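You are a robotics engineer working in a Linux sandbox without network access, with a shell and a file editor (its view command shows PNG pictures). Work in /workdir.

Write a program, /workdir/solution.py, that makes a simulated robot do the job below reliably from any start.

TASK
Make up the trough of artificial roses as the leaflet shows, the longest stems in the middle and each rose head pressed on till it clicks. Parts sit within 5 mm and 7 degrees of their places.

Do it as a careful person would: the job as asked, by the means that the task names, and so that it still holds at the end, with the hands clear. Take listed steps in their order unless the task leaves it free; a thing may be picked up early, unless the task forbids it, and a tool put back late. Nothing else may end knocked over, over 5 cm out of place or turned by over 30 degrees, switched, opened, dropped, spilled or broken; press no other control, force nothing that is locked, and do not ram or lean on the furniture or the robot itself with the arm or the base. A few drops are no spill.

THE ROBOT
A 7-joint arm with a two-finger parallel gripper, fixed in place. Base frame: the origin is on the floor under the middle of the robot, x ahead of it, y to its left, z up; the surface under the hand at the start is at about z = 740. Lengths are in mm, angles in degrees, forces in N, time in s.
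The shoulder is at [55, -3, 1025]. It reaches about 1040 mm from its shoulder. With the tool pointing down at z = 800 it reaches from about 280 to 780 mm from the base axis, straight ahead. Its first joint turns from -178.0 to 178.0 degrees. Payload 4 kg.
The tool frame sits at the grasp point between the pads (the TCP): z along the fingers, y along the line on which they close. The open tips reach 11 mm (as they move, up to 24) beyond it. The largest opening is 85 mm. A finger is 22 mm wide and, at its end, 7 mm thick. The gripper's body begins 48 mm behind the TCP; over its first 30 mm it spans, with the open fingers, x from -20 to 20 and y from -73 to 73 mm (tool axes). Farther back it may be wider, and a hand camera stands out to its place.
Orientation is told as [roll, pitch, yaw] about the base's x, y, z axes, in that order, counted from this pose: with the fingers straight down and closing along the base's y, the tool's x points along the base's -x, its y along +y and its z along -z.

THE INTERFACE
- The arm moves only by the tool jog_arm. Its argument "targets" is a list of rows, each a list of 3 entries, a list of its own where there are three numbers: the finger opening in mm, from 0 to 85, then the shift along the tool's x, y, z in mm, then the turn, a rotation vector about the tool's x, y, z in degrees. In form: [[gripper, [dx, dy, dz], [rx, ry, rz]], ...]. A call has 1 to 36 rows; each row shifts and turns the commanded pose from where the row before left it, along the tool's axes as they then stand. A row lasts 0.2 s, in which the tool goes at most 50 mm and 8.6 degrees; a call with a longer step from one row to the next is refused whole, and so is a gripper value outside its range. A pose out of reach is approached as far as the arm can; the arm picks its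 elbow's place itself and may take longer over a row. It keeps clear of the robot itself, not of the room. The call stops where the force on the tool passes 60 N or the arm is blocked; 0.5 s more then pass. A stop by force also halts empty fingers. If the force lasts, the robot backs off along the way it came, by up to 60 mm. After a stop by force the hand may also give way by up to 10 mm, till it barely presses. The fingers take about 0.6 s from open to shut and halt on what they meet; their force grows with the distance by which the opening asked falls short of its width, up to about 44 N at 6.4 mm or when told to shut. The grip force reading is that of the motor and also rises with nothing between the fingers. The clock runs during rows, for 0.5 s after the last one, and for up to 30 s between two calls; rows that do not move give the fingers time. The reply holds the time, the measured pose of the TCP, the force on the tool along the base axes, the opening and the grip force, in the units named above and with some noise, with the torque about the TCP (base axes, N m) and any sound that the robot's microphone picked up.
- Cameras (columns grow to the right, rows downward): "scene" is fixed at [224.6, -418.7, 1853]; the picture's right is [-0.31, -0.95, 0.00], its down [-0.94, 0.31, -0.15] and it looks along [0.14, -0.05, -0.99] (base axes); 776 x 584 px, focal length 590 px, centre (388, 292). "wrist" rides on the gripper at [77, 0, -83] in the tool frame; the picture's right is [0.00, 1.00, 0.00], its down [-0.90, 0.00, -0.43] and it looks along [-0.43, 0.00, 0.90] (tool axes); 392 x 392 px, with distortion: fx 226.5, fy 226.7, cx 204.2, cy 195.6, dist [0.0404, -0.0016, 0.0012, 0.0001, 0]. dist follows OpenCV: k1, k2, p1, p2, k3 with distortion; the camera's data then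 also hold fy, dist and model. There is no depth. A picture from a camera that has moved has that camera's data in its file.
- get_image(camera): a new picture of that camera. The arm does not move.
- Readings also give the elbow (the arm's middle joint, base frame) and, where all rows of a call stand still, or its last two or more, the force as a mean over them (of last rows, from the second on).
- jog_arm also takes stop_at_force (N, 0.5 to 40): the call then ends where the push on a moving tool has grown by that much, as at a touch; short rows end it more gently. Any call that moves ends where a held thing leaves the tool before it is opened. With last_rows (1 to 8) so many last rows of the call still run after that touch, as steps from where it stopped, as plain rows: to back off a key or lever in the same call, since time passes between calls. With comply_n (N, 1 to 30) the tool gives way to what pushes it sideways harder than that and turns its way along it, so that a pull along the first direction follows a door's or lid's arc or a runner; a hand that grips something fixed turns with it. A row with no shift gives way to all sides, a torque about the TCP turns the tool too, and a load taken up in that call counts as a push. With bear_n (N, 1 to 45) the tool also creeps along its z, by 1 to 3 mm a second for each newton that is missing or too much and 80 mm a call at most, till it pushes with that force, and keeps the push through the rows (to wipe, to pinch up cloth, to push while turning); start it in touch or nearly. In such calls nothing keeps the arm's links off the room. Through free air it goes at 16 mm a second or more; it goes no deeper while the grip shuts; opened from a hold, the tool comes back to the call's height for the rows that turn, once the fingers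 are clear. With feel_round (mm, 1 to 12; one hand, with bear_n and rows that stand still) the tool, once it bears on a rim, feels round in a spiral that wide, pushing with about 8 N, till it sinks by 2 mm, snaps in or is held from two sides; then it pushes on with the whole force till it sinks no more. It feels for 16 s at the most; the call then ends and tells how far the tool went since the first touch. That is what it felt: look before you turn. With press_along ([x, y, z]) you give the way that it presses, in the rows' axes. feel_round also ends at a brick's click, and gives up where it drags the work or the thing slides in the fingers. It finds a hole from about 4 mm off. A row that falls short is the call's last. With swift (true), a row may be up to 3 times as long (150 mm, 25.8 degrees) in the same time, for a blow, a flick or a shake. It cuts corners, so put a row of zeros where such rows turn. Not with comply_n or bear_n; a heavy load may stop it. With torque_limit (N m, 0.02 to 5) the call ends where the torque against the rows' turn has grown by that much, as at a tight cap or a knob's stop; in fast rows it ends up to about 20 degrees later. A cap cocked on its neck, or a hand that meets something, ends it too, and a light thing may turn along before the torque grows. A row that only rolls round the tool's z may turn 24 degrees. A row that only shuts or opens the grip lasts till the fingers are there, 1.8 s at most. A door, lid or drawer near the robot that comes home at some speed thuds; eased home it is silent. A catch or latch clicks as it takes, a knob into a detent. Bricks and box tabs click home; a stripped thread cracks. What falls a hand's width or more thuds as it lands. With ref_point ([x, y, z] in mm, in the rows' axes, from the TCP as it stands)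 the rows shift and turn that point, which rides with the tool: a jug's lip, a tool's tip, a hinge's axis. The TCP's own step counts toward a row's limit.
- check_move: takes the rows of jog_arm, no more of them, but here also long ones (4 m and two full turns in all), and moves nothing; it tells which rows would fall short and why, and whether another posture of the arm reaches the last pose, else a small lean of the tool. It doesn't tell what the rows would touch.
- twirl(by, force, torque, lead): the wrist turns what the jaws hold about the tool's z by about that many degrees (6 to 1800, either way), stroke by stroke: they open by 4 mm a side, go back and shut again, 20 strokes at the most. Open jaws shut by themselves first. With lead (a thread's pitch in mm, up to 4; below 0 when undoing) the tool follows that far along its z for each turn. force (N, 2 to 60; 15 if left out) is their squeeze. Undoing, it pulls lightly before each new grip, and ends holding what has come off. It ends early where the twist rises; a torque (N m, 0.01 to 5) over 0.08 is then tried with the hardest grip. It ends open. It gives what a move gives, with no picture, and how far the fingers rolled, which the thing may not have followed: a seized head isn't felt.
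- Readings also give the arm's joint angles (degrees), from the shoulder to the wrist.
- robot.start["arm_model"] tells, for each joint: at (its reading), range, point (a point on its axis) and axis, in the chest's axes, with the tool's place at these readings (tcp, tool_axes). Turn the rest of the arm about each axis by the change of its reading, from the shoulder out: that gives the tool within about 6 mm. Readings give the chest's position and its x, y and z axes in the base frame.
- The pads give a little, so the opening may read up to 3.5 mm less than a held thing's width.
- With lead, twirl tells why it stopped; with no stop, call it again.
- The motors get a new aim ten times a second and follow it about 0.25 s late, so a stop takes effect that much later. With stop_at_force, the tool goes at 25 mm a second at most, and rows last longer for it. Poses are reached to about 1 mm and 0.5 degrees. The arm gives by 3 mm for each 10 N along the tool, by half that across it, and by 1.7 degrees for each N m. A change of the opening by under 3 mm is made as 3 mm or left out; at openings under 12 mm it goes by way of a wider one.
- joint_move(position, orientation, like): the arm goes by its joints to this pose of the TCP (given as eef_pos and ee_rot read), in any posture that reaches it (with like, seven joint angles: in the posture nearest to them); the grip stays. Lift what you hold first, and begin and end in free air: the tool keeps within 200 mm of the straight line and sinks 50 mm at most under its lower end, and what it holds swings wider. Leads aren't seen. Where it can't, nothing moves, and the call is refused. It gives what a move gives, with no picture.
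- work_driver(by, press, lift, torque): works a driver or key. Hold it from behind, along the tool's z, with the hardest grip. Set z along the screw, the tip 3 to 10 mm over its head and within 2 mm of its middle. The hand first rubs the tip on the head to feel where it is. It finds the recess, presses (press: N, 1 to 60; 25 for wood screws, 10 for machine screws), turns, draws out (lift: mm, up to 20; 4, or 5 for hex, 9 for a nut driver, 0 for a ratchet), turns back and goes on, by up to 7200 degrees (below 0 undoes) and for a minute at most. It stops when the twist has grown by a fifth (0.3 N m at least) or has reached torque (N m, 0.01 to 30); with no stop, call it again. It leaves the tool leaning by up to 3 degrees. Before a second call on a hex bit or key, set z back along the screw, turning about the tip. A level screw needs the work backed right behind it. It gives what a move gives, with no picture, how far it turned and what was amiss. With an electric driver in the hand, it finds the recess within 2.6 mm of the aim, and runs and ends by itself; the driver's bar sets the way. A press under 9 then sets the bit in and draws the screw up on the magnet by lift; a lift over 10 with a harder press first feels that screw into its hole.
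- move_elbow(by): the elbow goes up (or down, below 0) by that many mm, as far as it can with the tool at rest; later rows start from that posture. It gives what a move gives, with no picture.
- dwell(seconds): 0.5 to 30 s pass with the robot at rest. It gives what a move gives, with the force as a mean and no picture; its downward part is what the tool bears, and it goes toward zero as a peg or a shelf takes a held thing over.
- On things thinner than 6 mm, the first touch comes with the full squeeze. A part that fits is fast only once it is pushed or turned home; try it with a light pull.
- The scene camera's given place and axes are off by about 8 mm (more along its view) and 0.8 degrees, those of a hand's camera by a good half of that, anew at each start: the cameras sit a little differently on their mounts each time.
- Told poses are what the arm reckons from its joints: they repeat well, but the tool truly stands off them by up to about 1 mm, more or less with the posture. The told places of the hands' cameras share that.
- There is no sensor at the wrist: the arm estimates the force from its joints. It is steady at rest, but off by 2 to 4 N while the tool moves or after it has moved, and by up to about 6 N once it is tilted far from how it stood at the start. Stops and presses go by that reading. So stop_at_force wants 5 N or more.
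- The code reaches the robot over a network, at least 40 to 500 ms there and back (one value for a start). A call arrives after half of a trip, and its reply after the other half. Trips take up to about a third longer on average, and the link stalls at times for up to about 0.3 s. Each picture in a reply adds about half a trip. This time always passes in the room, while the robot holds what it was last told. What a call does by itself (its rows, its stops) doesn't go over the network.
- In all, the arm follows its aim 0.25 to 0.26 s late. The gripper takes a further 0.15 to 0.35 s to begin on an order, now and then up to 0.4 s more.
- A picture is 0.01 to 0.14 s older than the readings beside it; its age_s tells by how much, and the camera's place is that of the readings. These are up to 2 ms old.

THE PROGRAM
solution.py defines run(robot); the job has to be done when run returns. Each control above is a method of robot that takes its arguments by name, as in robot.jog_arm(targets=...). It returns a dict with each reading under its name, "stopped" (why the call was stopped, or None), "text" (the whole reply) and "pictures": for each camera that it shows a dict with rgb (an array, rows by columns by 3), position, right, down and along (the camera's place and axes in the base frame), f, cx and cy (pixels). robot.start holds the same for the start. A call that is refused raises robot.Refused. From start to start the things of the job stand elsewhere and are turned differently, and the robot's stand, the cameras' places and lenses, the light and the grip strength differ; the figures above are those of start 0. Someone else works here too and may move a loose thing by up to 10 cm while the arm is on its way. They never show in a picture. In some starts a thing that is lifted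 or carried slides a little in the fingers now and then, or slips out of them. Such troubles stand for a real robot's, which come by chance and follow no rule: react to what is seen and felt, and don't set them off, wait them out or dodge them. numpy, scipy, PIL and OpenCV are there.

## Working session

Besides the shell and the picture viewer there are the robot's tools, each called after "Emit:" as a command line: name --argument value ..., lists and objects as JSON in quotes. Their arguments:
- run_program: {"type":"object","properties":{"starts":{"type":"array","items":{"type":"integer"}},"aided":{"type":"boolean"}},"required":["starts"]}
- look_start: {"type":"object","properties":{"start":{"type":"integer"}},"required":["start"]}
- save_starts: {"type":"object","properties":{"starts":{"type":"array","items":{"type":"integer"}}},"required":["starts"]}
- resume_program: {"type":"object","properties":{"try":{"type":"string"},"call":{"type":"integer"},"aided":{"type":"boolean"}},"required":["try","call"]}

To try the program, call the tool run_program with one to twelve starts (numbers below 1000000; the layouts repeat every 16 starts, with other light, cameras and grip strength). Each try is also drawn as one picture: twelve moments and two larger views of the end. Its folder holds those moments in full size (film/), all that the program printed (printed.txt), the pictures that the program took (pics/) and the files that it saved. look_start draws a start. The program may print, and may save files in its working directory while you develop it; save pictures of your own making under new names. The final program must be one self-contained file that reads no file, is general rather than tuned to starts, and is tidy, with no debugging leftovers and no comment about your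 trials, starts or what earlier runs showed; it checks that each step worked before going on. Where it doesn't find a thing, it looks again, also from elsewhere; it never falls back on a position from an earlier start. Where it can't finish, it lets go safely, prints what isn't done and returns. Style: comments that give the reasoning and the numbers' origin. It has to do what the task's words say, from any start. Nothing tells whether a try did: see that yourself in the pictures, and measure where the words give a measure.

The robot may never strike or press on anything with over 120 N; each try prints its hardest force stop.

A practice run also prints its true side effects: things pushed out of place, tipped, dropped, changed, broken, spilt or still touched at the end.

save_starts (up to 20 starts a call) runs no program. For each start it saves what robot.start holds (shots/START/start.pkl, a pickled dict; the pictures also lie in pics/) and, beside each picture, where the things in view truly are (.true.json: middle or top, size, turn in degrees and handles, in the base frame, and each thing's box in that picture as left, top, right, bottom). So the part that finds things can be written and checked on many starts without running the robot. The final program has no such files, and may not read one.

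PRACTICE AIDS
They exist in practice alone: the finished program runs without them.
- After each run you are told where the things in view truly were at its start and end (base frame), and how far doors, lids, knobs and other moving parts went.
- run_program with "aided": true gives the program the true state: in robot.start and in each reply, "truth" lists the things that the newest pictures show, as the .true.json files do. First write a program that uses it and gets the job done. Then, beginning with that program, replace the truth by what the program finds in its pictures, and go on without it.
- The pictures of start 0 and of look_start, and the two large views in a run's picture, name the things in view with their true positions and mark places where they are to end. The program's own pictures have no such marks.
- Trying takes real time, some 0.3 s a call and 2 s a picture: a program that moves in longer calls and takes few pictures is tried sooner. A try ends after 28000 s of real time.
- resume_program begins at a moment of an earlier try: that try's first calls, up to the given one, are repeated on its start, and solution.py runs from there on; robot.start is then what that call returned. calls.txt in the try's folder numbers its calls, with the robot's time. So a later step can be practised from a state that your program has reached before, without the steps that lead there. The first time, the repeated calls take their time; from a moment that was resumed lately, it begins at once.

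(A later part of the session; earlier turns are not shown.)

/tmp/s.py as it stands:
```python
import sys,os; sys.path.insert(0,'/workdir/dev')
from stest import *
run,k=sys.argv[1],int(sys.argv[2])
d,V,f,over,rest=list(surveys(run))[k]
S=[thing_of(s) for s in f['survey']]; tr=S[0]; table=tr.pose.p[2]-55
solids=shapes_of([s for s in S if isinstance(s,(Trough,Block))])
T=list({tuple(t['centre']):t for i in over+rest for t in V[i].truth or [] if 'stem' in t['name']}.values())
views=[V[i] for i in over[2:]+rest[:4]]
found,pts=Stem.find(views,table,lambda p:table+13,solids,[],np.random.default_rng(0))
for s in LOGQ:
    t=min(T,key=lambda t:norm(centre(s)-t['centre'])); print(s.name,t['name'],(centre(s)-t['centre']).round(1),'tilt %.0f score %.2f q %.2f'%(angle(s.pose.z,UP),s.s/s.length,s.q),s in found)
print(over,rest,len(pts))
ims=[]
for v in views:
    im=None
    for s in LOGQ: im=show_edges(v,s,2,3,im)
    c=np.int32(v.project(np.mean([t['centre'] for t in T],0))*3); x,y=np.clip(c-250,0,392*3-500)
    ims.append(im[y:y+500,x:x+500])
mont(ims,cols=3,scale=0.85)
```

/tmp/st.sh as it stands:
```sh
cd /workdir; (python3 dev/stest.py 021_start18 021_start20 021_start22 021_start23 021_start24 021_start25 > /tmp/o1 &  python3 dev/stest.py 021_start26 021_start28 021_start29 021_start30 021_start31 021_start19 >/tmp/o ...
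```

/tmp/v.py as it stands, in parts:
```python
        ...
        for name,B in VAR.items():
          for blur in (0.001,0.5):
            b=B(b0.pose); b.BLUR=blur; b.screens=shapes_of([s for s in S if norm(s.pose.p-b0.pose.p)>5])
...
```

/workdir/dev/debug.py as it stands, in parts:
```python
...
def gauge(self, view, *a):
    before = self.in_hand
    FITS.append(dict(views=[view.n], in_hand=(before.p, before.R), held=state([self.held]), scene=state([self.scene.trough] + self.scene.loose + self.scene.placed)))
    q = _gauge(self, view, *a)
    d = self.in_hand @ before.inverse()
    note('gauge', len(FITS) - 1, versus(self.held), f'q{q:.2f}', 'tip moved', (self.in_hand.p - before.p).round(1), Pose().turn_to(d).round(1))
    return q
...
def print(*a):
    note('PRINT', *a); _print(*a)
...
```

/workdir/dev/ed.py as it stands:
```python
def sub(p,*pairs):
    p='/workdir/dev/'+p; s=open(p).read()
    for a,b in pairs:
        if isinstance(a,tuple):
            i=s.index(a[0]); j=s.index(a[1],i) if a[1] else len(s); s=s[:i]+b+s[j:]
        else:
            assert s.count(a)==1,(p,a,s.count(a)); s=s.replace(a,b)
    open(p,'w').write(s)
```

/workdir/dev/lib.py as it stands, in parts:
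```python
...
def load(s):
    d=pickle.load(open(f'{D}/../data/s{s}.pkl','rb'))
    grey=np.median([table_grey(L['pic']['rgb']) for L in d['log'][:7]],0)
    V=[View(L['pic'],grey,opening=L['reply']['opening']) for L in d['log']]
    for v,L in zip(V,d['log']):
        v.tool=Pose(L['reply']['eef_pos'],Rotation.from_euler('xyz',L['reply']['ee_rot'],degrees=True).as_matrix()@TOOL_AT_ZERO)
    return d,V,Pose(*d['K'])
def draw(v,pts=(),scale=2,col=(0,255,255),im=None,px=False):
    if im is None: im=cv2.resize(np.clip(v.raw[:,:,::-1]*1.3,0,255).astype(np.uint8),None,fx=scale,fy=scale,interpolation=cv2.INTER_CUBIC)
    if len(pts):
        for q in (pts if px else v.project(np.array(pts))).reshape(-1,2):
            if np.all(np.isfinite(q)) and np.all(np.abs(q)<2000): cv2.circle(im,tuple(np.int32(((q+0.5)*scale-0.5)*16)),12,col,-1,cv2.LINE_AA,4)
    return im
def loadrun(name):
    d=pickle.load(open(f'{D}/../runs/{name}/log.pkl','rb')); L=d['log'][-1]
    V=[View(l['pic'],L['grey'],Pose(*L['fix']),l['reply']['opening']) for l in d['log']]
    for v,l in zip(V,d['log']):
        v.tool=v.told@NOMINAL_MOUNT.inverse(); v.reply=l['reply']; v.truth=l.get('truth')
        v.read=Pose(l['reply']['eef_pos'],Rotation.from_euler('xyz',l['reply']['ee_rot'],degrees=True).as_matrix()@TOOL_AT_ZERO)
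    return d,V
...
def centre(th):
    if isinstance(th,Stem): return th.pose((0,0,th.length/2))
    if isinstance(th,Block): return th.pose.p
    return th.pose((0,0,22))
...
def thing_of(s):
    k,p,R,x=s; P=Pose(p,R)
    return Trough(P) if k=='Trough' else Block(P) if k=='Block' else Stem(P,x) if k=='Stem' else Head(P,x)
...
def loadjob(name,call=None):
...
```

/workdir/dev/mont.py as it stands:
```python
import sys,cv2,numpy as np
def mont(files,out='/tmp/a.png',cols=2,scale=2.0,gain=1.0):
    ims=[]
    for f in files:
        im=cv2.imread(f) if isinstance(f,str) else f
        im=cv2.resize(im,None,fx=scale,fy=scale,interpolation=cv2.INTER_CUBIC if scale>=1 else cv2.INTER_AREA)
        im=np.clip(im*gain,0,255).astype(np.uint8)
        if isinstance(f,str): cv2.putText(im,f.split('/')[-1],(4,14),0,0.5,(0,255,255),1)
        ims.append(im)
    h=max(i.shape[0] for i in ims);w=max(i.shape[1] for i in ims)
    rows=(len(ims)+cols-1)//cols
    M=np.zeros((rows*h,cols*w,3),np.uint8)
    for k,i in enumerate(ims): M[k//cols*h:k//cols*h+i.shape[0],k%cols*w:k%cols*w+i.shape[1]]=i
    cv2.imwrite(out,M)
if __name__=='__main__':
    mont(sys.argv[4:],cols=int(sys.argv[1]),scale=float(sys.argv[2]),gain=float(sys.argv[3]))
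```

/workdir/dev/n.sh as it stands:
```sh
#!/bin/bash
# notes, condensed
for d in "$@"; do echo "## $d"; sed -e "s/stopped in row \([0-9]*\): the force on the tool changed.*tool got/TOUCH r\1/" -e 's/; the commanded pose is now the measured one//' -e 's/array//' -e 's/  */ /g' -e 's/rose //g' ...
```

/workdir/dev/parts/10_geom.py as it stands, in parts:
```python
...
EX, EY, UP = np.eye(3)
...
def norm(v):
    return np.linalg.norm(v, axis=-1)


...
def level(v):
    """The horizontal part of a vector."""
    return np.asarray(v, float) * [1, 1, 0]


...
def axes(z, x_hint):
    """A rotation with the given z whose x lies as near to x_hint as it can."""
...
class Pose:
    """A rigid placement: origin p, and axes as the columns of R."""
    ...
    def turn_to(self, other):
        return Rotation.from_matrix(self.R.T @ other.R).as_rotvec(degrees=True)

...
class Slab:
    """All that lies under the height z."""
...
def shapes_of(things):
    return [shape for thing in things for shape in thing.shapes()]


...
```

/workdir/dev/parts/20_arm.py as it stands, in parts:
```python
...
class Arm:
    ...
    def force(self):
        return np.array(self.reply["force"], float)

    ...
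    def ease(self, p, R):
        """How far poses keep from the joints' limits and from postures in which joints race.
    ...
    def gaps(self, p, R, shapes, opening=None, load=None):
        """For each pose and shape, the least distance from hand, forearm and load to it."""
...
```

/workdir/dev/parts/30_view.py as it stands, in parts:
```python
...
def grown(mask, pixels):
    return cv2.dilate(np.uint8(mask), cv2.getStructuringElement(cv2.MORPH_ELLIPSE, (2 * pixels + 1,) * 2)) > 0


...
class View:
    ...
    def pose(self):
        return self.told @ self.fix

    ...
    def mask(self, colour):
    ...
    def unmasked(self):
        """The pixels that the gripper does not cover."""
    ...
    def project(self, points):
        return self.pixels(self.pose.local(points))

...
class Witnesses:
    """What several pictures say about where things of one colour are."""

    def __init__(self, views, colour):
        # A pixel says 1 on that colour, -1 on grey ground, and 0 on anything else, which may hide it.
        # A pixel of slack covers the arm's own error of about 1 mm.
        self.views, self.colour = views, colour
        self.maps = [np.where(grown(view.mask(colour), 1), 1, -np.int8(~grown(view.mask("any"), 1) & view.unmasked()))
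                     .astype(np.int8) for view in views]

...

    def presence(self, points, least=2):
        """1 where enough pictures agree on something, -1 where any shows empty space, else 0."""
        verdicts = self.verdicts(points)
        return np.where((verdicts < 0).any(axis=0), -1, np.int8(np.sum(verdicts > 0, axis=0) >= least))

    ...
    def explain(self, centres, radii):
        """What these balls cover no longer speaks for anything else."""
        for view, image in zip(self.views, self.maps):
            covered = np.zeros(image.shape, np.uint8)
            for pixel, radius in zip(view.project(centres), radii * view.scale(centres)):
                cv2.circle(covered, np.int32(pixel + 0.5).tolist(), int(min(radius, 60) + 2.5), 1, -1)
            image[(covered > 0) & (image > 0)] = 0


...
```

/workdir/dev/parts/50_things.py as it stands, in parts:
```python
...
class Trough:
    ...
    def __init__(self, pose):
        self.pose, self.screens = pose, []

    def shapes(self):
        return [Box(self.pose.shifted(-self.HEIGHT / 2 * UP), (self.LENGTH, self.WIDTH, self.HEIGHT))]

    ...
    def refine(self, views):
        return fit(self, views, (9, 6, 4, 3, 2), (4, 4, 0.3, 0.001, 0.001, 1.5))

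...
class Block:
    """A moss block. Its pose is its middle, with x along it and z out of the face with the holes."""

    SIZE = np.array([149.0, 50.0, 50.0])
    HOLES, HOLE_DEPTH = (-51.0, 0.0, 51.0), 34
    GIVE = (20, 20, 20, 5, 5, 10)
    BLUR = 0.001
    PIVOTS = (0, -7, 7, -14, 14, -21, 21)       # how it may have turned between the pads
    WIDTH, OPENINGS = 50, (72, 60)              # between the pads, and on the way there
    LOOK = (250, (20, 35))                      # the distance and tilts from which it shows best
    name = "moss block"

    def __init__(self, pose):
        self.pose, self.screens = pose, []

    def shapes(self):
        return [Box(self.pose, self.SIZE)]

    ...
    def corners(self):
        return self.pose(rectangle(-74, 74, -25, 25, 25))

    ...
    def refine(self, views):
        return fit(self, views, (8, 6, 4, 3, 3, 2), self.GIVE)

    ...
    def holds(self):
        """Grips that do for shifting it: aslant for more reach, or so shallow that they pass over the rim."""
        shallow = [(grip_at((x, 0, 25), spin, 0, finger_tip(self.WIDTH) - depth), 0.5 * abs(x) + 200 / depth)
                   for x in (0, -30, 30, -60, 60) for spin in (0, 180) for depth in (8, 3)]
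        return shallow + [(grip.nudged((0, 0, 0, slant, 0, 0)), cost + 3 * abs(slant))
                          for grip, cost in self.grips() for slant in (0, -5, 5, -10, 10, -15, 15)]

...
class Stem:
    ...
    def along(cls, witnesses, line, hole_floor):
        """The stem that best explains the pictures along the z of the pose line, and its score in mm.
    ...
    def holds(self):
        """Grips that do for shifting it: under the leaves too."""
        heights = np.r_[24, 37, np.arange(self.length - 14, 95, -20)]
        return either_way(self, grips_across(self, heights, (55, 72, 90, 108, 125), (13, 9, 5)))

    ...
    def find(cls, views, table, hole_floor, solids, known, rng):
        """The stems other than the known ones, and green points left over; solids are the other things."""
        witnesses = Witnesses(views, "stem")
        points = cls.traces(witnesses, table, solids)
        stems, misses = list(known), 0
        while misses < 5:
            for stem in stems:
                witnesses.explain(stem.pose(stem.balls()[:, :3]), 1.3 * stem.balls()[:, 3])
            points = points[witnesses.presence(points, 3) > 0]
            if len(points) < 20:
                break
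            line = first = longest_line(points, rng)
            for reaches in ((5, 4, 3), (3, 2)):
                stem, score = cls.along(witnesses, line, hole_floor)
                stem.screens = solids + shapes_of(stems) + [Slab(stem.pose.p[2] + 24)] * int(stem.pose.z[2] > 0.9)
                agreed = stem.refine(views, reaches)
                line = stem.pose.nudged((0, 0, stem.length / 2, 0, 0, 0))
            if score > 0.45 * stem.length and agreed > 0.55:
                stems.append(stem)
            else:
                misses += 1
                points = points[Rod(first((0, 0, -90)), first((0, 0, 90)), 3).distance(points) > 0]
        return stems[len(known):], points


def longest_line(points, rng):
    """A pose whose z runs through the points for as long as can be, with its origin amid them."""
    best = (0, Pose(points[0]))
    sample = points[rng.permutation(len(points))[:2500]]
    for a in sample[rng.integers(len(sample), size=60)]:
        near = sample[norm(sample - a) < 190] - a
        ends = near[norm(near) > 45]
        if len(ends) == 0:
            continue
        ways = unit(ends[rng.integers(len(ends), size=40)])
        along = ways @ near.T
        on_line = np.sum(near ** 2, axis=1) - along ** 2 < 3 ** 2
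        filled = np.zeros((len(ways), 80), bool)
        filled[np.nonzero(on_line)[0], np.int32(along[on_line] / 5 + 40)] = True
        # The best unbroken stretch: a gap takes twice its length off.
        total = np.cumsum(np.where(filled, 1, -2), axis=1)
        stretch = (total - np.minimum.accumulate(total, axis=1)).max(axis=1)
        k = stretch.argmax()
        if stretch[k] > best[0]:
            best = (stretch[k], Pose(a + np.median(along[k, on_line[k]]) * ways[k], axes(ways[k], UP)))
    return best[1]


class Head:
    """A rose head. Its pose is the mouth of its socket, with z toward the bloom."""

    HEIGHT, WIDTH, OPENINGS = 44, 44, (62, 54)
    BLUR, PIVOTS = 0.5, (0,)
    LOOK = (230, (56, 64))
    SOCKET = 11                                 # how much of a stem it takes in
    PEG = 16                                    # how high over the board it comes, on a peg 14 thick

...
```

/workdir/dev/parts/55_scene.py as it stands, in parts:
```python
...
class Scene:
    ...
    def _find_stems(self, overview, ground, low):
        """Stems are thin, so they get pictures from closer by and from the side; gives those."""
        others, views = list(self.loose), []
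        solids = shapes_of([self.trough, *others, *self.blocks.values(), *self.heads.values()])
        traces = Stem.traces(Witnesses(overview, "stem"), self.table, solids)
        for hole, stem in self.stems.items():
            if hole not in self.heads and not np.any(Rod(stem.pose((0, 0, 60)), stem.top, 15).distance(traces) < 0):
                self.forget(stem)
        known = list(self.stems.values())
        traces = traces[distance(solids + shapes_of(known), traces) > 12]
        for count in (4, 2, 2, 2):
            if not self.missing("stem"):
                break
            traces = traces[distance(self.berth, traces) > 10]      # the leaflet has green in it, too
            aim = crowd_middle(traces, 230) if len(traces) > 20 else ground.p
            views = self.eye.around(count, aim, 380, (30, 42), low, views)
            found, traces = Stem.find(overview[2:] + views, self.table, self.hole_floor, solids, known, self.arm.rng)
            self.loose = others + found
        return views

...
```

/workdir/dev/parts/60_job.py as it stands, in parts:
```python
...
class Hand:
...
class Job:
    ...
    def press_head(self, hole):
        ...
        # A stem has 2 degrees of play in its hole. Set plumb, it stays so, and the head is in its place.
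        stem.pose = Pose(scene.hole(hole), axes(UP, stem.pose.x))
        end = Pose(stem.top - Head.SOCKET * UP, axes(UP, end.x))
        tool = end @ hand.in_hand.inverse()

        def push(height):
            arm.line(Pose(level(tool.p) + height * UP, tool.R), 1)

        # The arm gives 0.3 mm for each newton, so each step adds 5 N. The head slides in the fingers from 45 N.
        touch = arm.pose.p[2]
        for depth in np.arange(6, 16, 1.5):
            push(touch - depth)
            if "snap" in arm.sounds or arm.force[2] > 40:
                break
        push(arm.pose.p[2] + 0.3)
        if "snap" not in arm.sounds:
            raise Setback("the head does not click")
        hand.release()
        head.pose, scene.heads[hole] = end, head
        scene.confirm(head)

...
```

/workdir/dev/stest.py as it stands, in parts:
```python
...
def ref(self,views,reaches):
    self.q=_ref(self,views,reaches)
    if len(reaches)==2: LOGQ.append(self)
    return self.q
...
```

View /tmp/a.png

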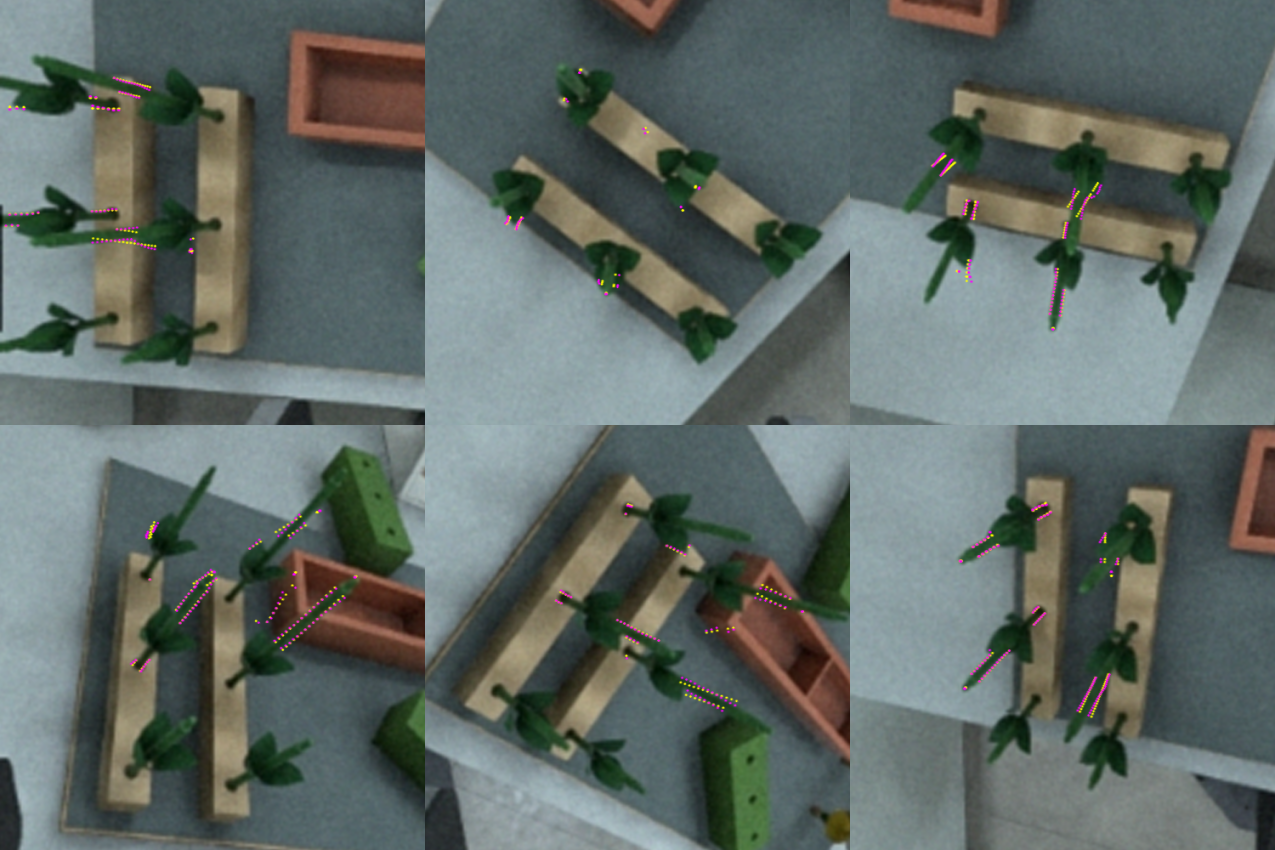

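```bash
cd /workdir && python3 - <<'E'
import sys; sys.path.insert(0,'/workdir/dev')
from ed import sub
sub('parts/50_things.py',
('''            best = (stretch[k], Pose(a + np.median(along[k, on_line[k]]) * ways[k], axes(ways[k], UP)))
    return best[1]
''','''            best = (stretch[k], Pose(a + np.median(along[k, on_line[k]]) * ways[k], axes(ways[k], UP)))
    line, reach = best[1], 2.5 * best[0] + 20
    # That line may cut through leaves at a slant: draw it to the middles of slices, the slimmest above all.
    for radius in (12, 12, 10, 10, 8, 8):
        local = line.local(points)
        local = local[(norm(local[:, :2]) < radius) & (np.abs(local[:, 2]) < reach)]
        slices = np.unique(np.rint(local[:, 2] / 6), return_inverse=True)[1]
        if slices.max(initial=0) > 5:
            slope, offset = np.polyfit(local[:, 2], local[:, :2], 1, w=1 / np.bincount(slices)[slices].clip(60))
            line = line @ Pose((*offset, 0), axes((*slope, 1), EX))
    return line
'''))
E
bash /tmp/st.sh
```

```text
18 0 found 6 ok .88/.91 .90/.90 .80/.92 .85/.91 .79/.87 .79/.85 | rej 
18 1 found 6 ok .83/.81 .89/.94 .83/.91 .86/.88 .76/.89 .79/.89 | rej 
20 0 found 6 ok .94/.95 .96/.92 .90/.99 .69/.65 .76/.88 .94/.97 | rej 
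20 1 found 6 ok 1.01/1.00 .86/.95 .94/.94 .75/.87 .94/.98 .73/.86 | rej 
22 0 found 6 ok .86/.93 .91/.92 .97/.94 .91/.92 .72/.89 .86/.89 | rej .37/.42
23 0 found 6 ok .91/.82 .82/.83 .50/.67 .79/.84 .62/.80 .68/.83 | rej *-.38/.63
23 1 found 6 ok .85/.82 .91/.83 .74/.78 .81/.89 .53/.73 .79/.80 | rej .74/.36
24 0 found 6 ok .80/.98 .90/.98 .84/.88 .71/.89 .83/.87 | WRONG .90/.69 | rej .67/.48 *.19/.87 *.26/.87 *.14/.76
24 1 found 6 ok .79/.98 .92/.90 .91/.97 .74/.92 .75/.83 .70/.72 | rej 
25 0 found 6 ok .89/.95 .87/.90 .69/.86 .74/.85 .76/.97 .63/.90 | rej 
25 1 found 6 ok .81/.87 .89/.89 .87/.90 .77/.95 .71/.84 .65/.85 | rej 
26 0 found 6 ok .72/.77 .96/.96 .85/.85 .74/.88 .72/.83 .73/.71 | rej .90/.54
26 1 found 6 ok .81/.96 .92/.99 .96/.95 .88/.84 .75/.82 .78/.88 | rej 
28 0 found 6 ok .87/.97 .99/.98 .80/.94 .93/.94 .54/.83 .66/.81 | rej 
28 1 found 6 ok .80/.90 .99/.98 .89/.96 .92/.95 .69/.90 .58/.88 | rej 
29 0 found 6 ok .90/.98 .90/.87 .83/1.00 .82/.92 .77/.92 .71/.92 | rej .59/.51
30 0 found 6 ok .94/.96 .90/.91 .69/.83 .74/.94 .57/.86 .72/.79 | rej 
30 1 found 6 ok .80/.88 .95/.95 .83/.95 .77/.89 .70/.95 .75/.87 | rej 
31 0 found 6 ok .73/.85 .88/.91 .94/.90 .71/.61 .65/.76 .80/.76 | rej 
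31 1 found 6 ok .70/.81 .82/.83 .65/.89 .69/.82 .57/.73 | WRONG .79/.78 | rej 
19 0 found 6 ok .69/.85 .83/.89 .88/.94 .65/.93 .85/.89 | WRONG .86/.69 | rej *.26/.91 *.28/.91 *.29/.91 *.25/.91 *.31/.91
19 1 found 6 ok .81/.85 .86/.93 .84/.89 .69/.84 .69/.94 .83/.94 | rej 
```

```bash
cd /workdir && python3 /tmp/s.py 021_start19 0; python3 /tmp/s.py 021_start31 1;  python3 /tmp/s.py 021_start24 0
```

```text
short stem long stem [ -4.8  -2.  -31.3] tilt 6 score 0.86 q 0.69 True
medium stem medium stem [-3.3  3.  -0.7] tilt 2 score 0.69 q 0.85 True
long stem long stem [-2.6  3.4  0.3] tilt 0 score 0.83 q 0.89 True
short stem short stem [-0.2  0.5 -2.4] tilt 81 score 0.88 q 0.94 True
medium stem medium stem [-2.7  2.6 -0.7] tilt 2 score 0.65 q 0.93 True
short stem short stem [ 0.6 -1.7 -1.4] tilt 82 score 0.85 q 0.89 True
long stem long stem [-2.9  2.9 -0.8] tilt 2 score 0.26 q 0.91 False
long stem long stem [-2.9  2.9 -0.8] tilt 2 score 0.28 q 0.91 False
long stem long stem [-2.9  2.9 -0.8] tilt 2 score 0.29 q 0.91 False
long stem long stem [-3.   2.9 -1. ] tilt 2 score 0.25 q 0.91 False
long stem long stem [-3.   2.9 -0.8] tilt 2 score 0.31 q 0.91 False
[1, 2, 5, 8] [11, 12, 13, 14] 607
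medium stem long stem [ -3.9   2.8 -16.9] tilt 3 score 0.79 q 0.78 True
short stem short stem [-3.8  3.2 -0.1] tilt 0 score 0.70 q 0.81 True
long stem long stem [-4.4  3.  -0.1] tilt 0 score 0.82 q 0.83 True
medium stem medium stem [-4.2  2.8 -1.1] tilt 2 score 0.65 q 0.89 True
medium stem medium stem [-4.3  2.7 -1.1] tilt 2 score 0.69 q 0.82 True
short stem short stem [-3.3  2.3 -0.9] tilt 2 score 0.57 q 0.73 True
long stem long stem [-16.2   4.7  -3. ] tilt 10 score -0.55 q 0.27 False
short stem long stem [ -5.7  24.  -34.1] tilt 17 score -0.90 q 0.33 False
long stem long stem [-13.9   4.9  -2.9] tilt 9 score -0.54 q 0.27 False
short stem long stem [-0.3 10.2 77. ] tilt 128 score -0.30 q 0.11 False
short stem long stem [-8.3  4.  75.6] tilt 130 score -0.26 q 0.08 False
[45, 46, 49, 52] [55, 56, 57, 58] 103
short stem long stem [  8.4   2.5 -32. ] tilt 12 score 0.29 q 0.32 False
medium stem medium stem [-1.6 -2.3 -3.1] tilt 73 score 0.80 q 0.98 True
long stem long stem [-0.4 -1.3 -2.8] tilt 102 score 0.90 q 0.98 True
short stem long stem [  0.4   4.4 -31.7] tilt 11 score 0.90 q 0.69 True
medium stem medium stem [-2.4  2.7 -0.9] tilt 2 score 0.84 q 0.88 True
short stem short stem [-10.8  -2.4  -0.8] tilt 10 score 0.67 q 0.48 False
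short stem short stem [-3.5  2.8  0.2] tilt 0 score 0.71 q 0.89 True
short stem short stem [-3.7  1.8  0.2] tilt 0 score 0.83 q 0.87 True
long stem long stem [-2.6  1.8 -1.3] tilt 1 score 0.19 q 0.87 False
long stem long stem [-2.6  1.7 -1.4] tilt 1 score 0.26 q 0.87 False
long stem long stem [-2.9  3.1 -1.4] tilt 0 score 0.14 q 0.76 False
[0, 1, 4, 7] [10, 11, 12, 13] 920
```

```bash
cd /workdir && python3 - <<'E'
import sys; sys.path.insert(0,'/workdir/dev')
from ed import sub
sub('parts/30_view.py',
(('    def __init__(self, views, colour):\n        # A pixel says','    def presence('),'''    def __init__(self, views, colour, rim=np.inf):
        # A pixel says 1 on that colour, -1 on grey ground, and 0 on anything else, which may hide it.
        # Wood and clay hide nothing above the trough's rim, so there is a second map for up there.
        # A pixel of slack covers the arm's own error of about 1 mm.
        self.views, self.colour, self.rim, self.maps = views, colour, rim, []
        for view in views:
            others = view.mask("any"), view.mask("green") | view.mask("pink") | view.mask("yellow")
            empty = [-np.int8(~grown(other, 1) & view.unmasked()) for other in others]
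            self.maps.append(np.where(grown(view.mask(colour), 1), np.int8(1), empty))

    def verdicts(self, points):
        pixels = (view.project(points) for view in self.views)
        return np.array([np.where(points[..., 2] > self.rim, view.at(high, at), view.at(low, at))
                         for view, at, (low, high) in zip(self.views, pixels, self.maps)])

'''),
("covered = np.zeros(image.shape, np.uint8)","covered = np.zeros(image.shape[1:], np.uint8)"))
sub('parts/50_things.py',
('witnesses = Witnesses(views, "stem")','witnesses = Witnesses(views, "stem", table + 55)'),
("for reaches in ((5, 4, 3), (3, 2)):","for reaches in ((5, 4, 3), (4, 3), (3, 2)):"),
("if score > 0.45 * stem.length and agreed > 0.55:","if score > 0.4 * stem.length and agreed > 0.7:"),
("while misses < 5:","while misses < 8:"))
sub('parts/55_scene.py',('Witnesses(overview, "stem")','Witnesses(overview, "stem", self.table + 55)'))
sub('stest.py',("if len(reaches)==2:","if reaches[-1]==2:"))
E
time bash /tmp/st.sh
```

```text
18 0 found 6 ok .86/.91 .89/.92 .90/.91 .87/.91 .83/.86 .77/.85 | rej 
18 1 found 6 ok .90/.94 .87/.88 .75/.91 .77/.89 .71/.79 .75/.88 | rej 
20 0 found 6 ok .94/.95 .94/.92 .92/.99 .94/.97 .77/.88 .73/.82 | rej .49/.63
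20 1 found 6 ok .94/.94 1.00/1.00 .86/.95 .93/.98 .75/.87 .75/.86 | rej 
22 0 found 6 ok .98/.94 .88/.91 .85/.93 .90/.92 .72/.89 .86/.90 | rej 
23 0 found 6 ok .91/.81 .81/.82 .80/.83 .61/.80 .63/.80 .69/.84 | rej *-.18/.83
23 1 found 6 ok .85/.83 .85/.82 .74/.78 .80/.89 .73/.80 .54/.75 | rej 
24 0 found 6 ok .94/.92 .90/.98 .80/.98 .84/.88 .72/.89 .82/.90 | rej 
24 1 found 6 ok .79/.98 .92/.97 .86/.90 .75/.92 .74/.83 .71/.72 | rej 
25 0 found 6 ok .71/.87 .86/.90 .86/.95 .75/.86 .76/.97 .64/.90 | rej 
25 1 found 6 ok .94/.90 .88/.90 .72/.91 .71/.85 .77/.96 .63/.85 | rej 
26 0 found 6 ok .77/.71 .96/.96 .77/.89 .85/.85 .78/.83 .77/.74 | rej *-.10/.79
26 1 found 6 ok .92/.99 .95/.95 .87/.84 .83/.96 .74/.82 .80/.88 | rej 
28 0 found 6 ok .99/.98 .80/.94 .86/.97 .93/.94 .49/.83 .56/.80 | rej 
28 1 found 6 ok .99/.98 .89/.96 .79/.90 .59/.90 .92/.95 .60/.88 | rej 
29 0 found 6 ok .85/.99 .91/.87 .88/.98 .85/.92 .72/.92 .78/.92 | rej .38/.58
30 0 found 6 ok .91/.91 .70/.84 .94/.96 .73/.94 .56/.86 .70/.81 | rej 
30 1 found 6 ok .95/.95 .84/.95 .78/.93 .77/.89 .81/.85 .79/.88 | rej 
31 0 found 6 ok .94/.89 .73/.86 .87/.91 .81/.86 .63/.76 .73/.75 | rej .38/.50
31 1 found 6 ok .80/.83 .90/.85 .65/.90 .66/.81 .69/.83 .65/.77 | rej 
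19 0 found 6 ok .87/.94 .83/.89 .83/.92 .69/.85 .65/.93 .85/.89 | rej 
19 1 found 6 ok .83/.89 .86/.95 .82/.85 .79/.94 .69/.84 .83/.94 | rej 
real	0m47.773s
user	1m29.534s
sys	0m1.475s
```

```bash
cd /workdir && sed -i 's/score > 0.4 \* stem.length and agreed > 0.7:/score > 0.4 * stem.length and agreed > 0.66:/' dev/parts/50_things.py && (python3 dev/stest.py 015_start0 015_start1 015_start13 015_start3 015_start4 015_start8 016_start10 > /tmp/o1 &  python3 dev/stest.py 016_start12 016_start14 016_start5 019_start12 019_start13 019_start4 019_start5 >/tmp/o2; wait); cat /tmp/o1 /tmp/o2 | sed -e 's/_start/_/' -e 's/| WRONG  //' -e 's/0\././g' | awk '$4!=6 || /WRONG/ || /rej ./'; cat /tmp/o1 /tmp/o2 | wc -l
sed -i "s/^VAR=.*/VAR={'now':Block}/; s/for blur in (0.001,0.5)/for blur in (0.001,0.3)/" /tmp/v.py; python3 /tmp/v.py; cat dev/gtest.py
```

```text
019_12 1 found 6 ok .82/.98 1.01/.97 | rej .40/.69
21
('loose', 'now', 0.001) 88 q min 0.55 xy [1.  1.7 2.2] z [-1.8 -0.3  1.5] tilt [1.  2.5 5. ] off 
('loose', 'now', 0.3) 88 q min 0.69 xy [0.9 1.6 2.1] z [-0.5  0.4  2.5] tilt [0.6 1.8 5.4] off 
('seat2', 'now', 0.001) 15 q min 0.76 xy [0.8 1.2 2. ] z [-1.3 -0.6  0.2] tilt [1.  3.  3.9] off [2.  5.4 6.1]
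('seat2', 'now', 0.3) 15 q min 0.78 xy [0.9 1.4 2.3] z [-2.2 -0.8  0.2] tilt [1.1 3.5 4.4] off [2.6 5.8 6.1]
import sys; sys.path.insert(0,'/workdir/dev')
from lib import *
for run in sys.argv[1:]:
    d,V=loadrun(run); print('##',run)
    class A: load=None
    hand=Hand(A,None,None); last=None
    for k,f in enumerate(d['fits']):
        if 'before' in f and f['before'][0][0]!='Trough' and 'after' in f and len(f['views'])==5: origin=thing_of(f['after'][0]).pose; n0=f['views'][-1]; last=None
        if 'in_hand' not in f: continue
        th=thing_of(f['held'][0]); v=V[f['views'][0]]; th.on_peg=False
        if last is None:
            hand.gripped=hand.in_hand=Pose(*f['in_hand']); hand.origin=origin; last=1
            T=[t for t in V[n0].truth if th.name in t['name']]; th.pose=origin
            t0=min(T,key=lambda t:norm(centre(th)-t['centre'])); off=origin.local(np.array(t0['centre'],float))
        hand.held=th
        if isinstance(th,Block): continue
        q=hand.gauge(v); base=v.tool@hand.gripped
        T=[t for t in v.truth if th.name in t['name']]
        t=min(T,key=lambda t:norm(base(off)-t['centre'])) if T else None
        F=axes(UP,np.cross(v.tool.y,UP))
        print(k,th.name[:5],'lean',round(angle(v.tool.z,-UP)),'q%.2f'%q,'foot',((th.pose.p-base.p)@F).round(1),'mid',((th.pose(off)-base(off))@F).round(1),'true',t and ((t['centre']-base(off))@F).round(1))
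```

```bash
cd /workdir && python3 - <<'E'
import sys; sys.path.insert(0,'/workdir/dev')
from ed import sub
sub('parts/50_things.py',("""    GIVE = (20, 20, 20, 5, 5, 10)
    BLUR = 0.001""","""    GIVE = (20, 20, 20, 5, 5, 10)
    BLUR = 0.15"""))
E
cat > dev/rtest.py <<'E'
"""regression: refits all logged measures and gauges; compares with the logged results and the truth"""
import sys; sys.path.insert(0,'/workdir/dev')
from lib import *
R={}
for run in sys.argv[1:]:
    d,V=loadrun(run); notes=open(f'runs/{run}/notes.txt').read()
    class A: load=None
    hand=Hand(A,None,None); last=None
    for k,f in enumerate(d['fits']):
        if 'before' in f and f['before'][0][0] in('Stem','Head') and 'after' in f:
            th=thing_of(f['before'][0]); old=thing_of(f['after'][0]); S=[thing_of(s) for s in f['scene']]
            th.screens=[Slab(740)]+shapes_of([s for s in S if norm(s.pose.p-th.pose.p)>1 or type(s)!=type(th)])
            q=th.refine([V[n] for n in f['views']]); q0=float(notes.split(f'measure {k} [')[1].split(' q')[1].split()[0])
            R.setdefault('fit '+type(th).__name__,[]).append([q,q0,norm(centre(th)-centre(old)),0,run,k])
        if 'before' in f and f['before'][0][0]!='Trough' and 'after' in f and len(f['views'])==5: origin=thing_of(f['after'][0]).pose; n0=f['views'][-1]; last=None
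        if 'in_hand' not in f: continue
        th=thing_of(f['held'][0]); v=V[f['views'][0]]; th.on_peg=False
        if last is None:
            hand.gripped=hand.in_hand=Pose(*f['in_hand']); hand.origin=origin; last=1
            T=[t for t in V[n0].truth if th.name in t['name']]; th.pose=origin
            if not T: last=None; continue
            t0=min(T,key=lambda t:norm(centre(th)-t['centre'])); off=origin.local(np.array(t0['centre'],float))
        hand.held=th; tr=thing_of(f['scene'][0])
        q=hand.gauge(v,tr.shapes() if isinstance(th,Block) and (v.tool@hand.gripped).p[2]<830 else ()); base=v.tool@hand.gripped
        q0=float(notes.split(f'gauge {k} ')[1].split(' q')[1].split()[0])
        T=[t for t in v.truth if th.name in t['name']]
        if not T: continue
        t=min(T,key=lambda t:norm(base(off)-t['centre']))
        R.setdefault('gauge '+type(th).__name__,[]).append([q,q0,norm(level(th.pose(off)-t['centre'])),abs((th.pose(off)-t['centre'])[2]),run,k])
for k,r in sorted(R.items()):
    a=np.array([x[:4] for x in r]); P=lambda c,p:np.percentile(a[:,c],p).round(2)
    print(k,len(r),'q',P(0,(0,10,50)),'was',P(1,(0,10,50)),'d',P(2,(50,90,100)),'dz',P(3,(50,90,100)),'worst',[(x[4][-2:],x[5]) for x in sorted(r,key=lambda x:-x[2])[:3]])
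E
(python3 dev/rtest.py 021_start22 021_start29 021_start18 021_start20 021_start24 > /tmp/o1 &  python3 dev/rtest.py 021_start31 021_start25 021_start26 021_start28 021_start30 >/tmp/o2; wait); cat /tmp/o1 /tmp/o2
```

```text
fit Head 44 q [0.55 0.73 0.89] was [0.55 0.73 0.9 ] d [0. 0. 0.] dz [0. 0. 0.] worst [('22', 54), ('22', 55), ('22', 60)]
fit Stem 45 q [0.48 0.61 0.8 ] was [0.58 0.71 0.87] d [0.14 0.46 0.81] dz [0. 0. 0.] worst [('29', 60), ('22', 59), ('29', 96)]
gauge Block 75 q [0.71 0.77 0.88] was [0.58 0.64 0.72] d [0.92 2.11 3.34] dz [0.27 0.6  0.96] worst [('20', 45), ('20', 44), ('18', 4)]
gauge Head 34 q [0.3  0.3  0.92] was [0.3  0.3  0.88] d [0.68 4.96 7.04] dz [ 0.4  22.88 33.06] worst [('29', 102), ('29', 106), ('29', 107)]
gauge Stem 24 q [0.88 0.9  1.  ] was [0.88 0.92 1.  ] d [0.79 1.4  1.86] dz [1.5  3.42 3.8 ] worst [('22', 44), ('22', 25), ('29', 43)]
fit Head 20 q [0.71 0.74 0.84] was [0.71 0.74 0.84] d [0. 0. 0.] dz [0. 0. 0.] worst [('31', 75), ('31', 76), ('31', 81)]
fit Stem 20 q [0.45 0.54 0.75] was [0.72 0.81 0.9 ] d [0.15 0.34 0.61] dz [0. 0. 0.] worst [('31', 123), ('31', 86), ('31', 52)]
gauge Block 111 q [0.52 0.7  0.82] was [0.41 0.57 0.68] d [0.8  1.52 2.86] dz [0.36 0.89 3.4 ] worst [('25', 6), ('25', 3), ('25', 42)]
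gauge Head 22 q [0.3  0.71 0.85] was [0.3  0.78 0.92] d [1.36 1.82 2.11] dz [1.49 2.3  3.14] worst [('31', 125), ('31', 144), ('31', 124)]
gauge Stem 12 q [0.88 0.88 0.97] was [0.78 0.83 0.94] d [1.26 1.92 2.11] dz [2.81 4.43 5.08] worst [('31', 71), ('31', 48), ('31', 47)]
```

```bash
cd /workdir && dev/n.sh 021_start22 | grep -B16 -A3 "does not click" | cut -c1-170; cat dev/tr.py; python3 dev/tr.py 021_start22 395 408 yellow | cut -c1-200
```

```text
[356|p95] measure 58 [94, 95] trough err[ 0. -0.1 0.1] t0.0/0 q0.77 moved 0.6
[356|p95] measure 59 [94, 95] short stem err[-3.6 -1.6 0.7] t0.9/0 q0.83 moved 1.6
[360|p96] jog_arm TOUCH r9 [-1. 1. 4.] [506.0, -395.5, 925.7] 42.4 []
[360|p96] lower left 5.9 force [-0.9 0.9 3.5]
[365|p96] jog_arm None [-1. 2. 17.] [508.4, -395.7, 923.6] 42.4 ['heard: snap']
[375|p99] bloom [97, 98, 99] yellow head err[-1.4 0.6 -0.9] t0.0/0 True 192 {'clay': 6, 'green': 14, 'white': 35, 'wood': 15, 'yellow': 122}
[375|p99] ===== press_head 5 clock 748.5
[375|p99] grip yellow head 0.0 (([-2., -1., 37.]), 25) (62,) 0.0s
[382|p101] measure 60 [100, 101] yellow head err[ 0.5 -0.4 -0.3] t0.0/0 q0.98 moved 1.6
[382|p101] grip yellow head 0.0 (([-2., -1., 37.]), 25) (62,) 0.0s
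[385|p102] measure 61 [100, 101, 102, 102, 102] yellow head err[ 0.5 -0.5 -0.3] t0.0/0 q0.96 moved 0.1
[391|p103] gauge 62 yellow head err[-0.3 -1. -0.5] t0.1/0 q0.92 tip moved [-0.1 -0.2 -0.1] [ 0.1 -0. -0. ]
[393|p104] gauge 63 yellow head err[ 1.1 0.2 -1.7] t0.1/0 q0.30 tip moved [ 0. -0. 0.] [ 0. -0. 0.]
[393|p104] measure 64 [103, 104] trough err[ 0.2 -0.2 -0.1] t0.0/0 q0.83 moved 0.3
[393|p104] measure 65 [103, 104] short stem err[ 5.7 -2.9 0.4] t0.7/0 q1.00 moved 1.3
[397|p105] lower left 4.3 force [0.1 0.1 5.5]
[405|p105] PRINT Setback: the head does not click.
[410|p106] lower left -0.6 force [2.9 1.1 0.6]
[446|p116] measure 66 [107, 108, 109, 110, 111, 112, 113, 114, 115, 116] trough [ 415.2 -486. 771.9] t0.0 q0.93 moved 0.2
[456|p119] survey table 739.7 missing [] 
import pickle,numpy as np,sys
d=pickle.load(open(f'/workdir/runs/{sys.argv[1]}/log.pkl','rb'))
a,b=int(sys.argv[2]),int(sys.argv[3]); words=sys.argv[4:]
for c,n,tr,r in d['track']:
    if a<=c<=b and r['clock'] is not None:
        B=[t for t in tr or [] if any(w in t['name'] for w in words) and np.linalg.norm(np.subtract(t['centre'],r['eef_pos']))<170]
        print(c,n[:4],round(r['clock']),r['eef_pos'],np.round(r['ee_rot']).astype(int).tolist(),r['opening'],np.round(r['force']).astype(int).tolist(),*[(t['name'][:4],np.round(t['centre'],1).tolist(),t['yaw'],t['tilt']) for t in B])
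396 jog_ 794 [323.0, -580.5, 939.9] [1, -25, 15] 42.4 [1, 0, 0] ('yell', [325.0, -580.0, 927.0], -118.0, 1)
397 jog_ 796 [323.4, -580.9, 923.7] [1, -25, 15] 42.4 [0, 0, 6] ('yell', [325.0, -580.0, 911.0], -118.0, 1)
398 jog_ 798 [322.1, -578.3, 923.5] [0, -25, 15] 42.4 [1, 0, 7] ('yell', [323.0, -578.0, 911.0], -118.0, 1)
399 jog_ 799 [322.4, -578.3, 923.4] [0, -25, 15] 42.4 [1, 0, 8] ('yell', [324.0, -578.0, 911.0], -118.0, 1)
400 jog_ 801 [322.6, -578.5, 923.3] [0, -25, 15] 42.4 [1, 0, 10] ('yell', [324.0, -578.0, 911.0], -118.0, 1)
401 jog_ 802 [322.1, -579.0, 923.0] [0, -25, 15] 42.4 [1, 0, 12] ('yell', [324.0, -579.0, 911.0], -118.0, 1)
402 jog_ 803 [322.5, -579.2, 922.8] [0, -25, 15] 42.4 [1, 1, 15] ('yell', [324.0, -579.0, 910.0], -118.0, 1)
403 jog_ 805 [322.4, -579.3, 922.7] [0, -25, 16] 42.4 [1, 1, 16] ('yell', [324.0, -579.0, 910.0], -118.0, 1)
404 jog_ 806 [322.9, -579.8, 922.7] [-1, -25, 16] 42.4 [1, 1, 18] ('yell', [324.0, -579.0, 910.0], -118.0, 1)
405 jog_ 810 [321.8, -577.8, 923.8] [0, -25, 15] 42.4 [1, 0, 2] ('yell', [323.0, -577.0, 911.0], -118.0, 0)
406 jog_ 811 [321.8, -577.7, 923.7] [0, -25, 15] 42.4 [1, 0, 3] ('yell', [323.0, -577.0, 911.0], -118.0, 0)
407 jog_ 814 [237.8, -623.3, 834.7] [0, -25, 15] 42.4 [1, 0, 0] ('yell', [239.0, -623.0, 822.0], -118.0, 1)
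```

```bash
cd /workdir && cat > /tmp/p.py <<'E'
import pickle,numpy as np,sys,re
for run in sys.argv[1:]:
    d=pickle.load(open(f'/workdir/runs/{run}/log.pkl','rb')); tr={c:r for c,n,t,r in d['track']}
    step=None
    for l in open(f'/workdir/runs/{run}/notes.txt'):
        if '=====' in l: step=l.split()[2:4]
        m=re.match(r'\[(\d+)\|p\d+\] lower left (\S+)',l)
        if m and step[0]=='press_head' and 3<float(m.group(2))<9:
            c=int(m.group(1)); F=[]
            for k in range(c,c+9):
                if tr[k]['force'] is None or (F and tr[k]['force'][2]<F[-1]-6): break
                F.append(round(tr[k]['force'][2]))
            print(run[-2:],step[1],m.group(2),F,'sank %.1f'%(tr[c]['eef_pos'][2]-tr[k-1]['eef_pos'][2]),np.round(tr[c]['joint angles']).astype(int).tolist())
E
python3 /tmp/p.py 021_start22 021_start29 021_start31
```

```text
22 0 5.9 [4, 11, 12, 15, 15, 17] sank 2.1 [-29, 49, 3, 58, 22, 80, 70]
22 5 4.3 [6, 7, 8, 10, 12, 15, 16, 18] sank 1.0 [-71, 52, 15, 53, -37, 82, -76]
22 5 5.6 [1, 8, 9, 12, 13, 14, 16, 17] sank 2.0 [-78, 46, 0, 65, -26, 66, -92]
22 1 5.3 [7, 9, 10, 13, 14, 16, 18, 18] sank 1.3 [-60, 42, -2, 67, -24, 72, -84]
22 4 5.5 [1, 8, 12, 13, 14, 16, 18] sank 1.8 [-74, 46, -3, 60, -23, 75, -87]
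22 2 5.0 [8, 10, 11, 14, 15, 16, 19, 19] sank 1.4 [-44, 44, -12, 57, 33, 85, 76]
22 3 5.4 [4, 12, 14, 15, 17, 19, 20] sank 2.2 [-49, 44, -13, 59, 34, 82, 78]
29 0 6.5 [2, 10, 12, 14, 16, 17, 18] sank 2.6 [-26, 47, -15, 64, 32, 83, 52]
29 5 5.7 [2, 9, 11, 14, 15, 16, 19] sank 2.1 [-60, 39, 19, 80, -40, 69, -73]
29 1 5.5 [2, 10, 12, 13, 14, 16, 17] sank 2.1 [-29, 44, -12, 65, 31, 85, 58]
29 4 5.7 [2, 10, 11, 13, 16, 17] sank 1.9 [-47, 44, -16, 65, 33, 86, 57]
29 2 5.6 [2, 10, 11, 14, 15, 17, 19] sank 1.9 [-32, 40, -7, 66, 28, 84, 66]
31 0 5.8 [0, 6, 8, 11, 12, 14] sank 1.7 [-46, 52, -5, 52, -20, 84, -74]
31 5 4.8 [11, 13, 14, 16, 18, 17, 20, 21] sank 1.7 [-50, 42, -8, 74, 32, 62, 90]
31 1 6.1 [-1, 7, 9, 11, 13, 14, 15, 18] sank 2.0 [-44, 39, 10, 72, -33, 69, -87]
31 4 4.7 [10, 11, 12, 15, 16, 19, 21] sank 1.2 [-43, 50, -8, 52, 29, 89, 64]
31 2 4.0 [9, 12, 13, 16, 17, 18, 20] sank 1.5 [-22, 48, 20, 52, 10, 87, 80]
```

```bash
cd /workdir && python3 - <<'E'
import sys; sys.path.insert(0,'/workdir/dev')
from ed import sub
sub('parts/60_job.py',
(("        # The arm gives 0.3 mm for each newton","        push(arm.pose.p[2] + 0.3)"),'''        # The arm yields, so each step adds some 3 N. The click takes about 20 N, and from 45 N the
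        # head would slide in the fingers. It is 2 mm from home at the touch.
        touch = arm.pose.p[2]
        for depth in np.arange(7, 45, 2.5):
            push(touch - depth)
            if "snap" in arm.sounds or arm.force[2] > 36 or arm.pose.p[2] < touch - 6:
                break
'''))
E
cat /tmp/g.py; dev/n.sh 021_start19 | grep -E "PRINT|grip|=====|moss" | cut -c1-140 | head -20
```

```text
import sys,time; sys.path.insert(0,'dev')
from lib import *
for name in sys.argv[1:]:
    d,V,job=loadjob(name); sc,hand,arm=job.scene,job.hand,job.arm
    K=sc.trough.pose; sc.board=sc.fixed[1]
    pts=sc.clutter[0].points; sc.clutter=[Cloud(pts[distance(shapes_of(sc.loose),pts)>25],4)]
    todo=[(t,[K.nudged((Trough.BAYS[1],0,-13+h,0,0,f)) for h in (10,14,18) for f in (0,180)]) for t in sc.loose if isinstance(t,Block)]
    todo+=[(t,spins(sc.hole(([k for k in range(6) if STEMS[k]==t.name and k not in sc.stems])[-1]))) for t in sc.loose if isinstance(t,Stem) and t.pose.z[2]<0.9]
    print('##',name,'shoulder uv',K.local(arm.shoulder).round())
    for th,ends in todo:
        if isinstance(th,Stem):
            sc.loose=[t for t in sc.loose if not isinstance(t,Block)]
            sc.blocks={b:Block(K.nudged((Trough.BAYS[b],0,-13,0,0,0))) for b in (0,1)}
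        t0=time.time(); c=hand.choose_grip(th,th.grips(),ends)[0]
        print(th.name,K.local(th.pose.p).round(),'direct',round(c,1),'under',[t.name for t in sc.lying_on(th)],f'{time.time()-t0:.1f}s')
        if c>60:
            P=hand._handy_places(th,ends,c-25); t1=time.time()
            r=hand.choose_grip(th,th.holds(),raised(P)) if P else None
            print('    places',len(P),f'{t1-t0:.1f}s', r and (round(r[0]),r[1].p.round(),round(angle(r[1].z,-UP)),r[2:]) if r and r[1] else r,f'{time.time()-t1:.1f}s')
            if r and r[1]:
                e=hand.choose_end(th,r[1].inverse(),raised(P))[1]; print('    end',K.local(e.p).round(),(e.z@K.R).round(2))
[47|p17] ===== seat_block 0 clock 69.1
[47|p17] grip moss block 40.0 (([-15., 0., 29.]), 0) (60,) 0.3s
[47|p17] grip moss block 0.0 (([ 0., 0., 29.]), 0) (72,) 0.5s
[52|p19] measure 1 [18, 19] moss block err[ 0.3 -0.3 0.4] t1.0/0 q0.70 moved 1.3
[52|p19] grip moss block 0.0 (([ 0., 0., 29.]), 0) (72,) 0.4s
[55|p20] measure 2 [18, 19, 20, 20, 20] moss block err[-0.3 0.2 0. ] t0.2/0 q0.81 moved 0.8
[62|p21] gauge 3 moss block err[1.3 0. 0.4] t0.4/0 q0.62 tip moved [-1. -0.2 0.1] [ 0. -0.2 -0.3]
[65|p22] gauge 4 moss block err[ 1.2 0.4 -0.5] t0.4/0 q0.74 tip moved [0. 0.4 0.5] [-0.2 -0.3 0.1]
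[70|p24] gauge 6 moss block err[ 1.4 0.9 -1. ] t0.4/1 q0.80 tip moved [-0.5 -0.3 0.2] [ 0.1 -0.1 -0.1]
[78|p26] confirm [25, 26] moss block err[0.1 0.4 0.3] t0.0/0 False q0.44 off 6.0
[83|p28] confirm [25, 26, 27, 28] moss block err[0.2 0.4 1.1] t0.0/0 True q0.63 off 3.4
[83|p28] ===== seat_block 1 clock 139.5
[83|p28] grip moss block 40.0 (([-15., 0., 29.]), 0) (60,) 0.3s
[87|p30] measure 9 [29, 30] moss block err[ 1.2 -1.3 -0.7] t5.4/0 q0.83 moved 0.8
[87|p30] grip moss block 39.0 (([-15., 0., 29.]), 0) (60,) 0.3s
[90|p31] measure FAILED 10 [29, 30, 31, 31, 31] moss block err[ 1.2 -31.3 -0.7] t5.4/0
[90|p31] PRINT Setback: the moss block is not where it was.
[137|p48] ===== seat_block 1 clock 223.2
[137|p48] grip moss block inf None (85.0,) 0.0s
[137|p48] grip moss block inf None (85.0,) 0.1s
```

```bash
cd /workdir && cat > /tmp/g2.py <<'E'
import sys,time; sys.path.insert(0,'dev')
from lib import *
d,V,job=loadjob('021_start19',137); sc,hand,arm=job.scene,job.hand,job.arm
K=sc.trough.pose; th=[t for t in sc.loose if isinstance(t,Block)][0]
print(K.local(th.pose.p).round(1),K.turn_to(th.pose).round(1),[ (t['centre'],t['yaw']) for t in V[40].truth if 'moss' in t['name']], K.local(arm.shoulder).round())
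shapes=sc.shapes(th)
for g,c in th.holds()[:20:3]:
    tool=th.pose@g; p,R=tool.p[None],tool.R[None]
    G=[arm.gaps(p,R,shapes,o)[0] for o in (50,60)]
    print(g.p.round(),'ease',[arm.ease(p+w,R).round()[0] for w in (0,50*UP)],[(round(x.min(),1),type(shapes[x.argmin()]).__name__,int(x.argmin())) for x in G])
mont([draw(V[n],th.corners(),scale=2) for n in (31,36)],cols=2,scale=0.7)
E
python3 /tmp/g2.py
```

```text
[ 75.5  75.4 -30.3] [7.8 2.8 0.4] [([540.0, -432.0, 782.0], -135.0), ([483.0, -587.0, 774.0], -135.0)] [ -44. -644.  230.]
[ 0.  0. 38.] ease [np.float64(17.0), np.float64(13.0)] [(np.float64(-2.9), 'Box', 5), (np.float64(-3.1), 'Box', 5)]
[ 0.  0. 43.] ease [np.float64(17.0), np.float64(13.0)] [(np.float64(0.8), 'Box', 5), (np.float64(-1.6), 'Box', 5)]
[-30.   0.  38.] ease [np.float64(20.0), np.float64(16.0)] [(np.float64(-2.2), 'Box', 5), (np.float64(-1.6), 'Box', 5)]
[30.  0. 43.] ease [np.float64(14.0), np.float64(10.0)] [(np.float64(-0.4), 'Box', 5), (np.float64(-1.2), 'Box', 5)]
[-60.   0.  38.] ease [np.float64(22.0), np.float64(18.0)] [(np.float64(-1.1), 'Box', 5), (np.float64(-1.5), 'Box', 5)]
[-60.   0.  43.] ease [np.float64(22.0), np.float64(18.0)] [(np.float64(3.2), 'Box', 5), (np.float64(-1.2), 'Box', 5)]
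[60.  0. 38.] ease [np.float64(10.0), np.float64(6.0)] [(np.float64(-2.8), 'Box', 5), (np.float64(-6.0), 'Box', 5)]
```

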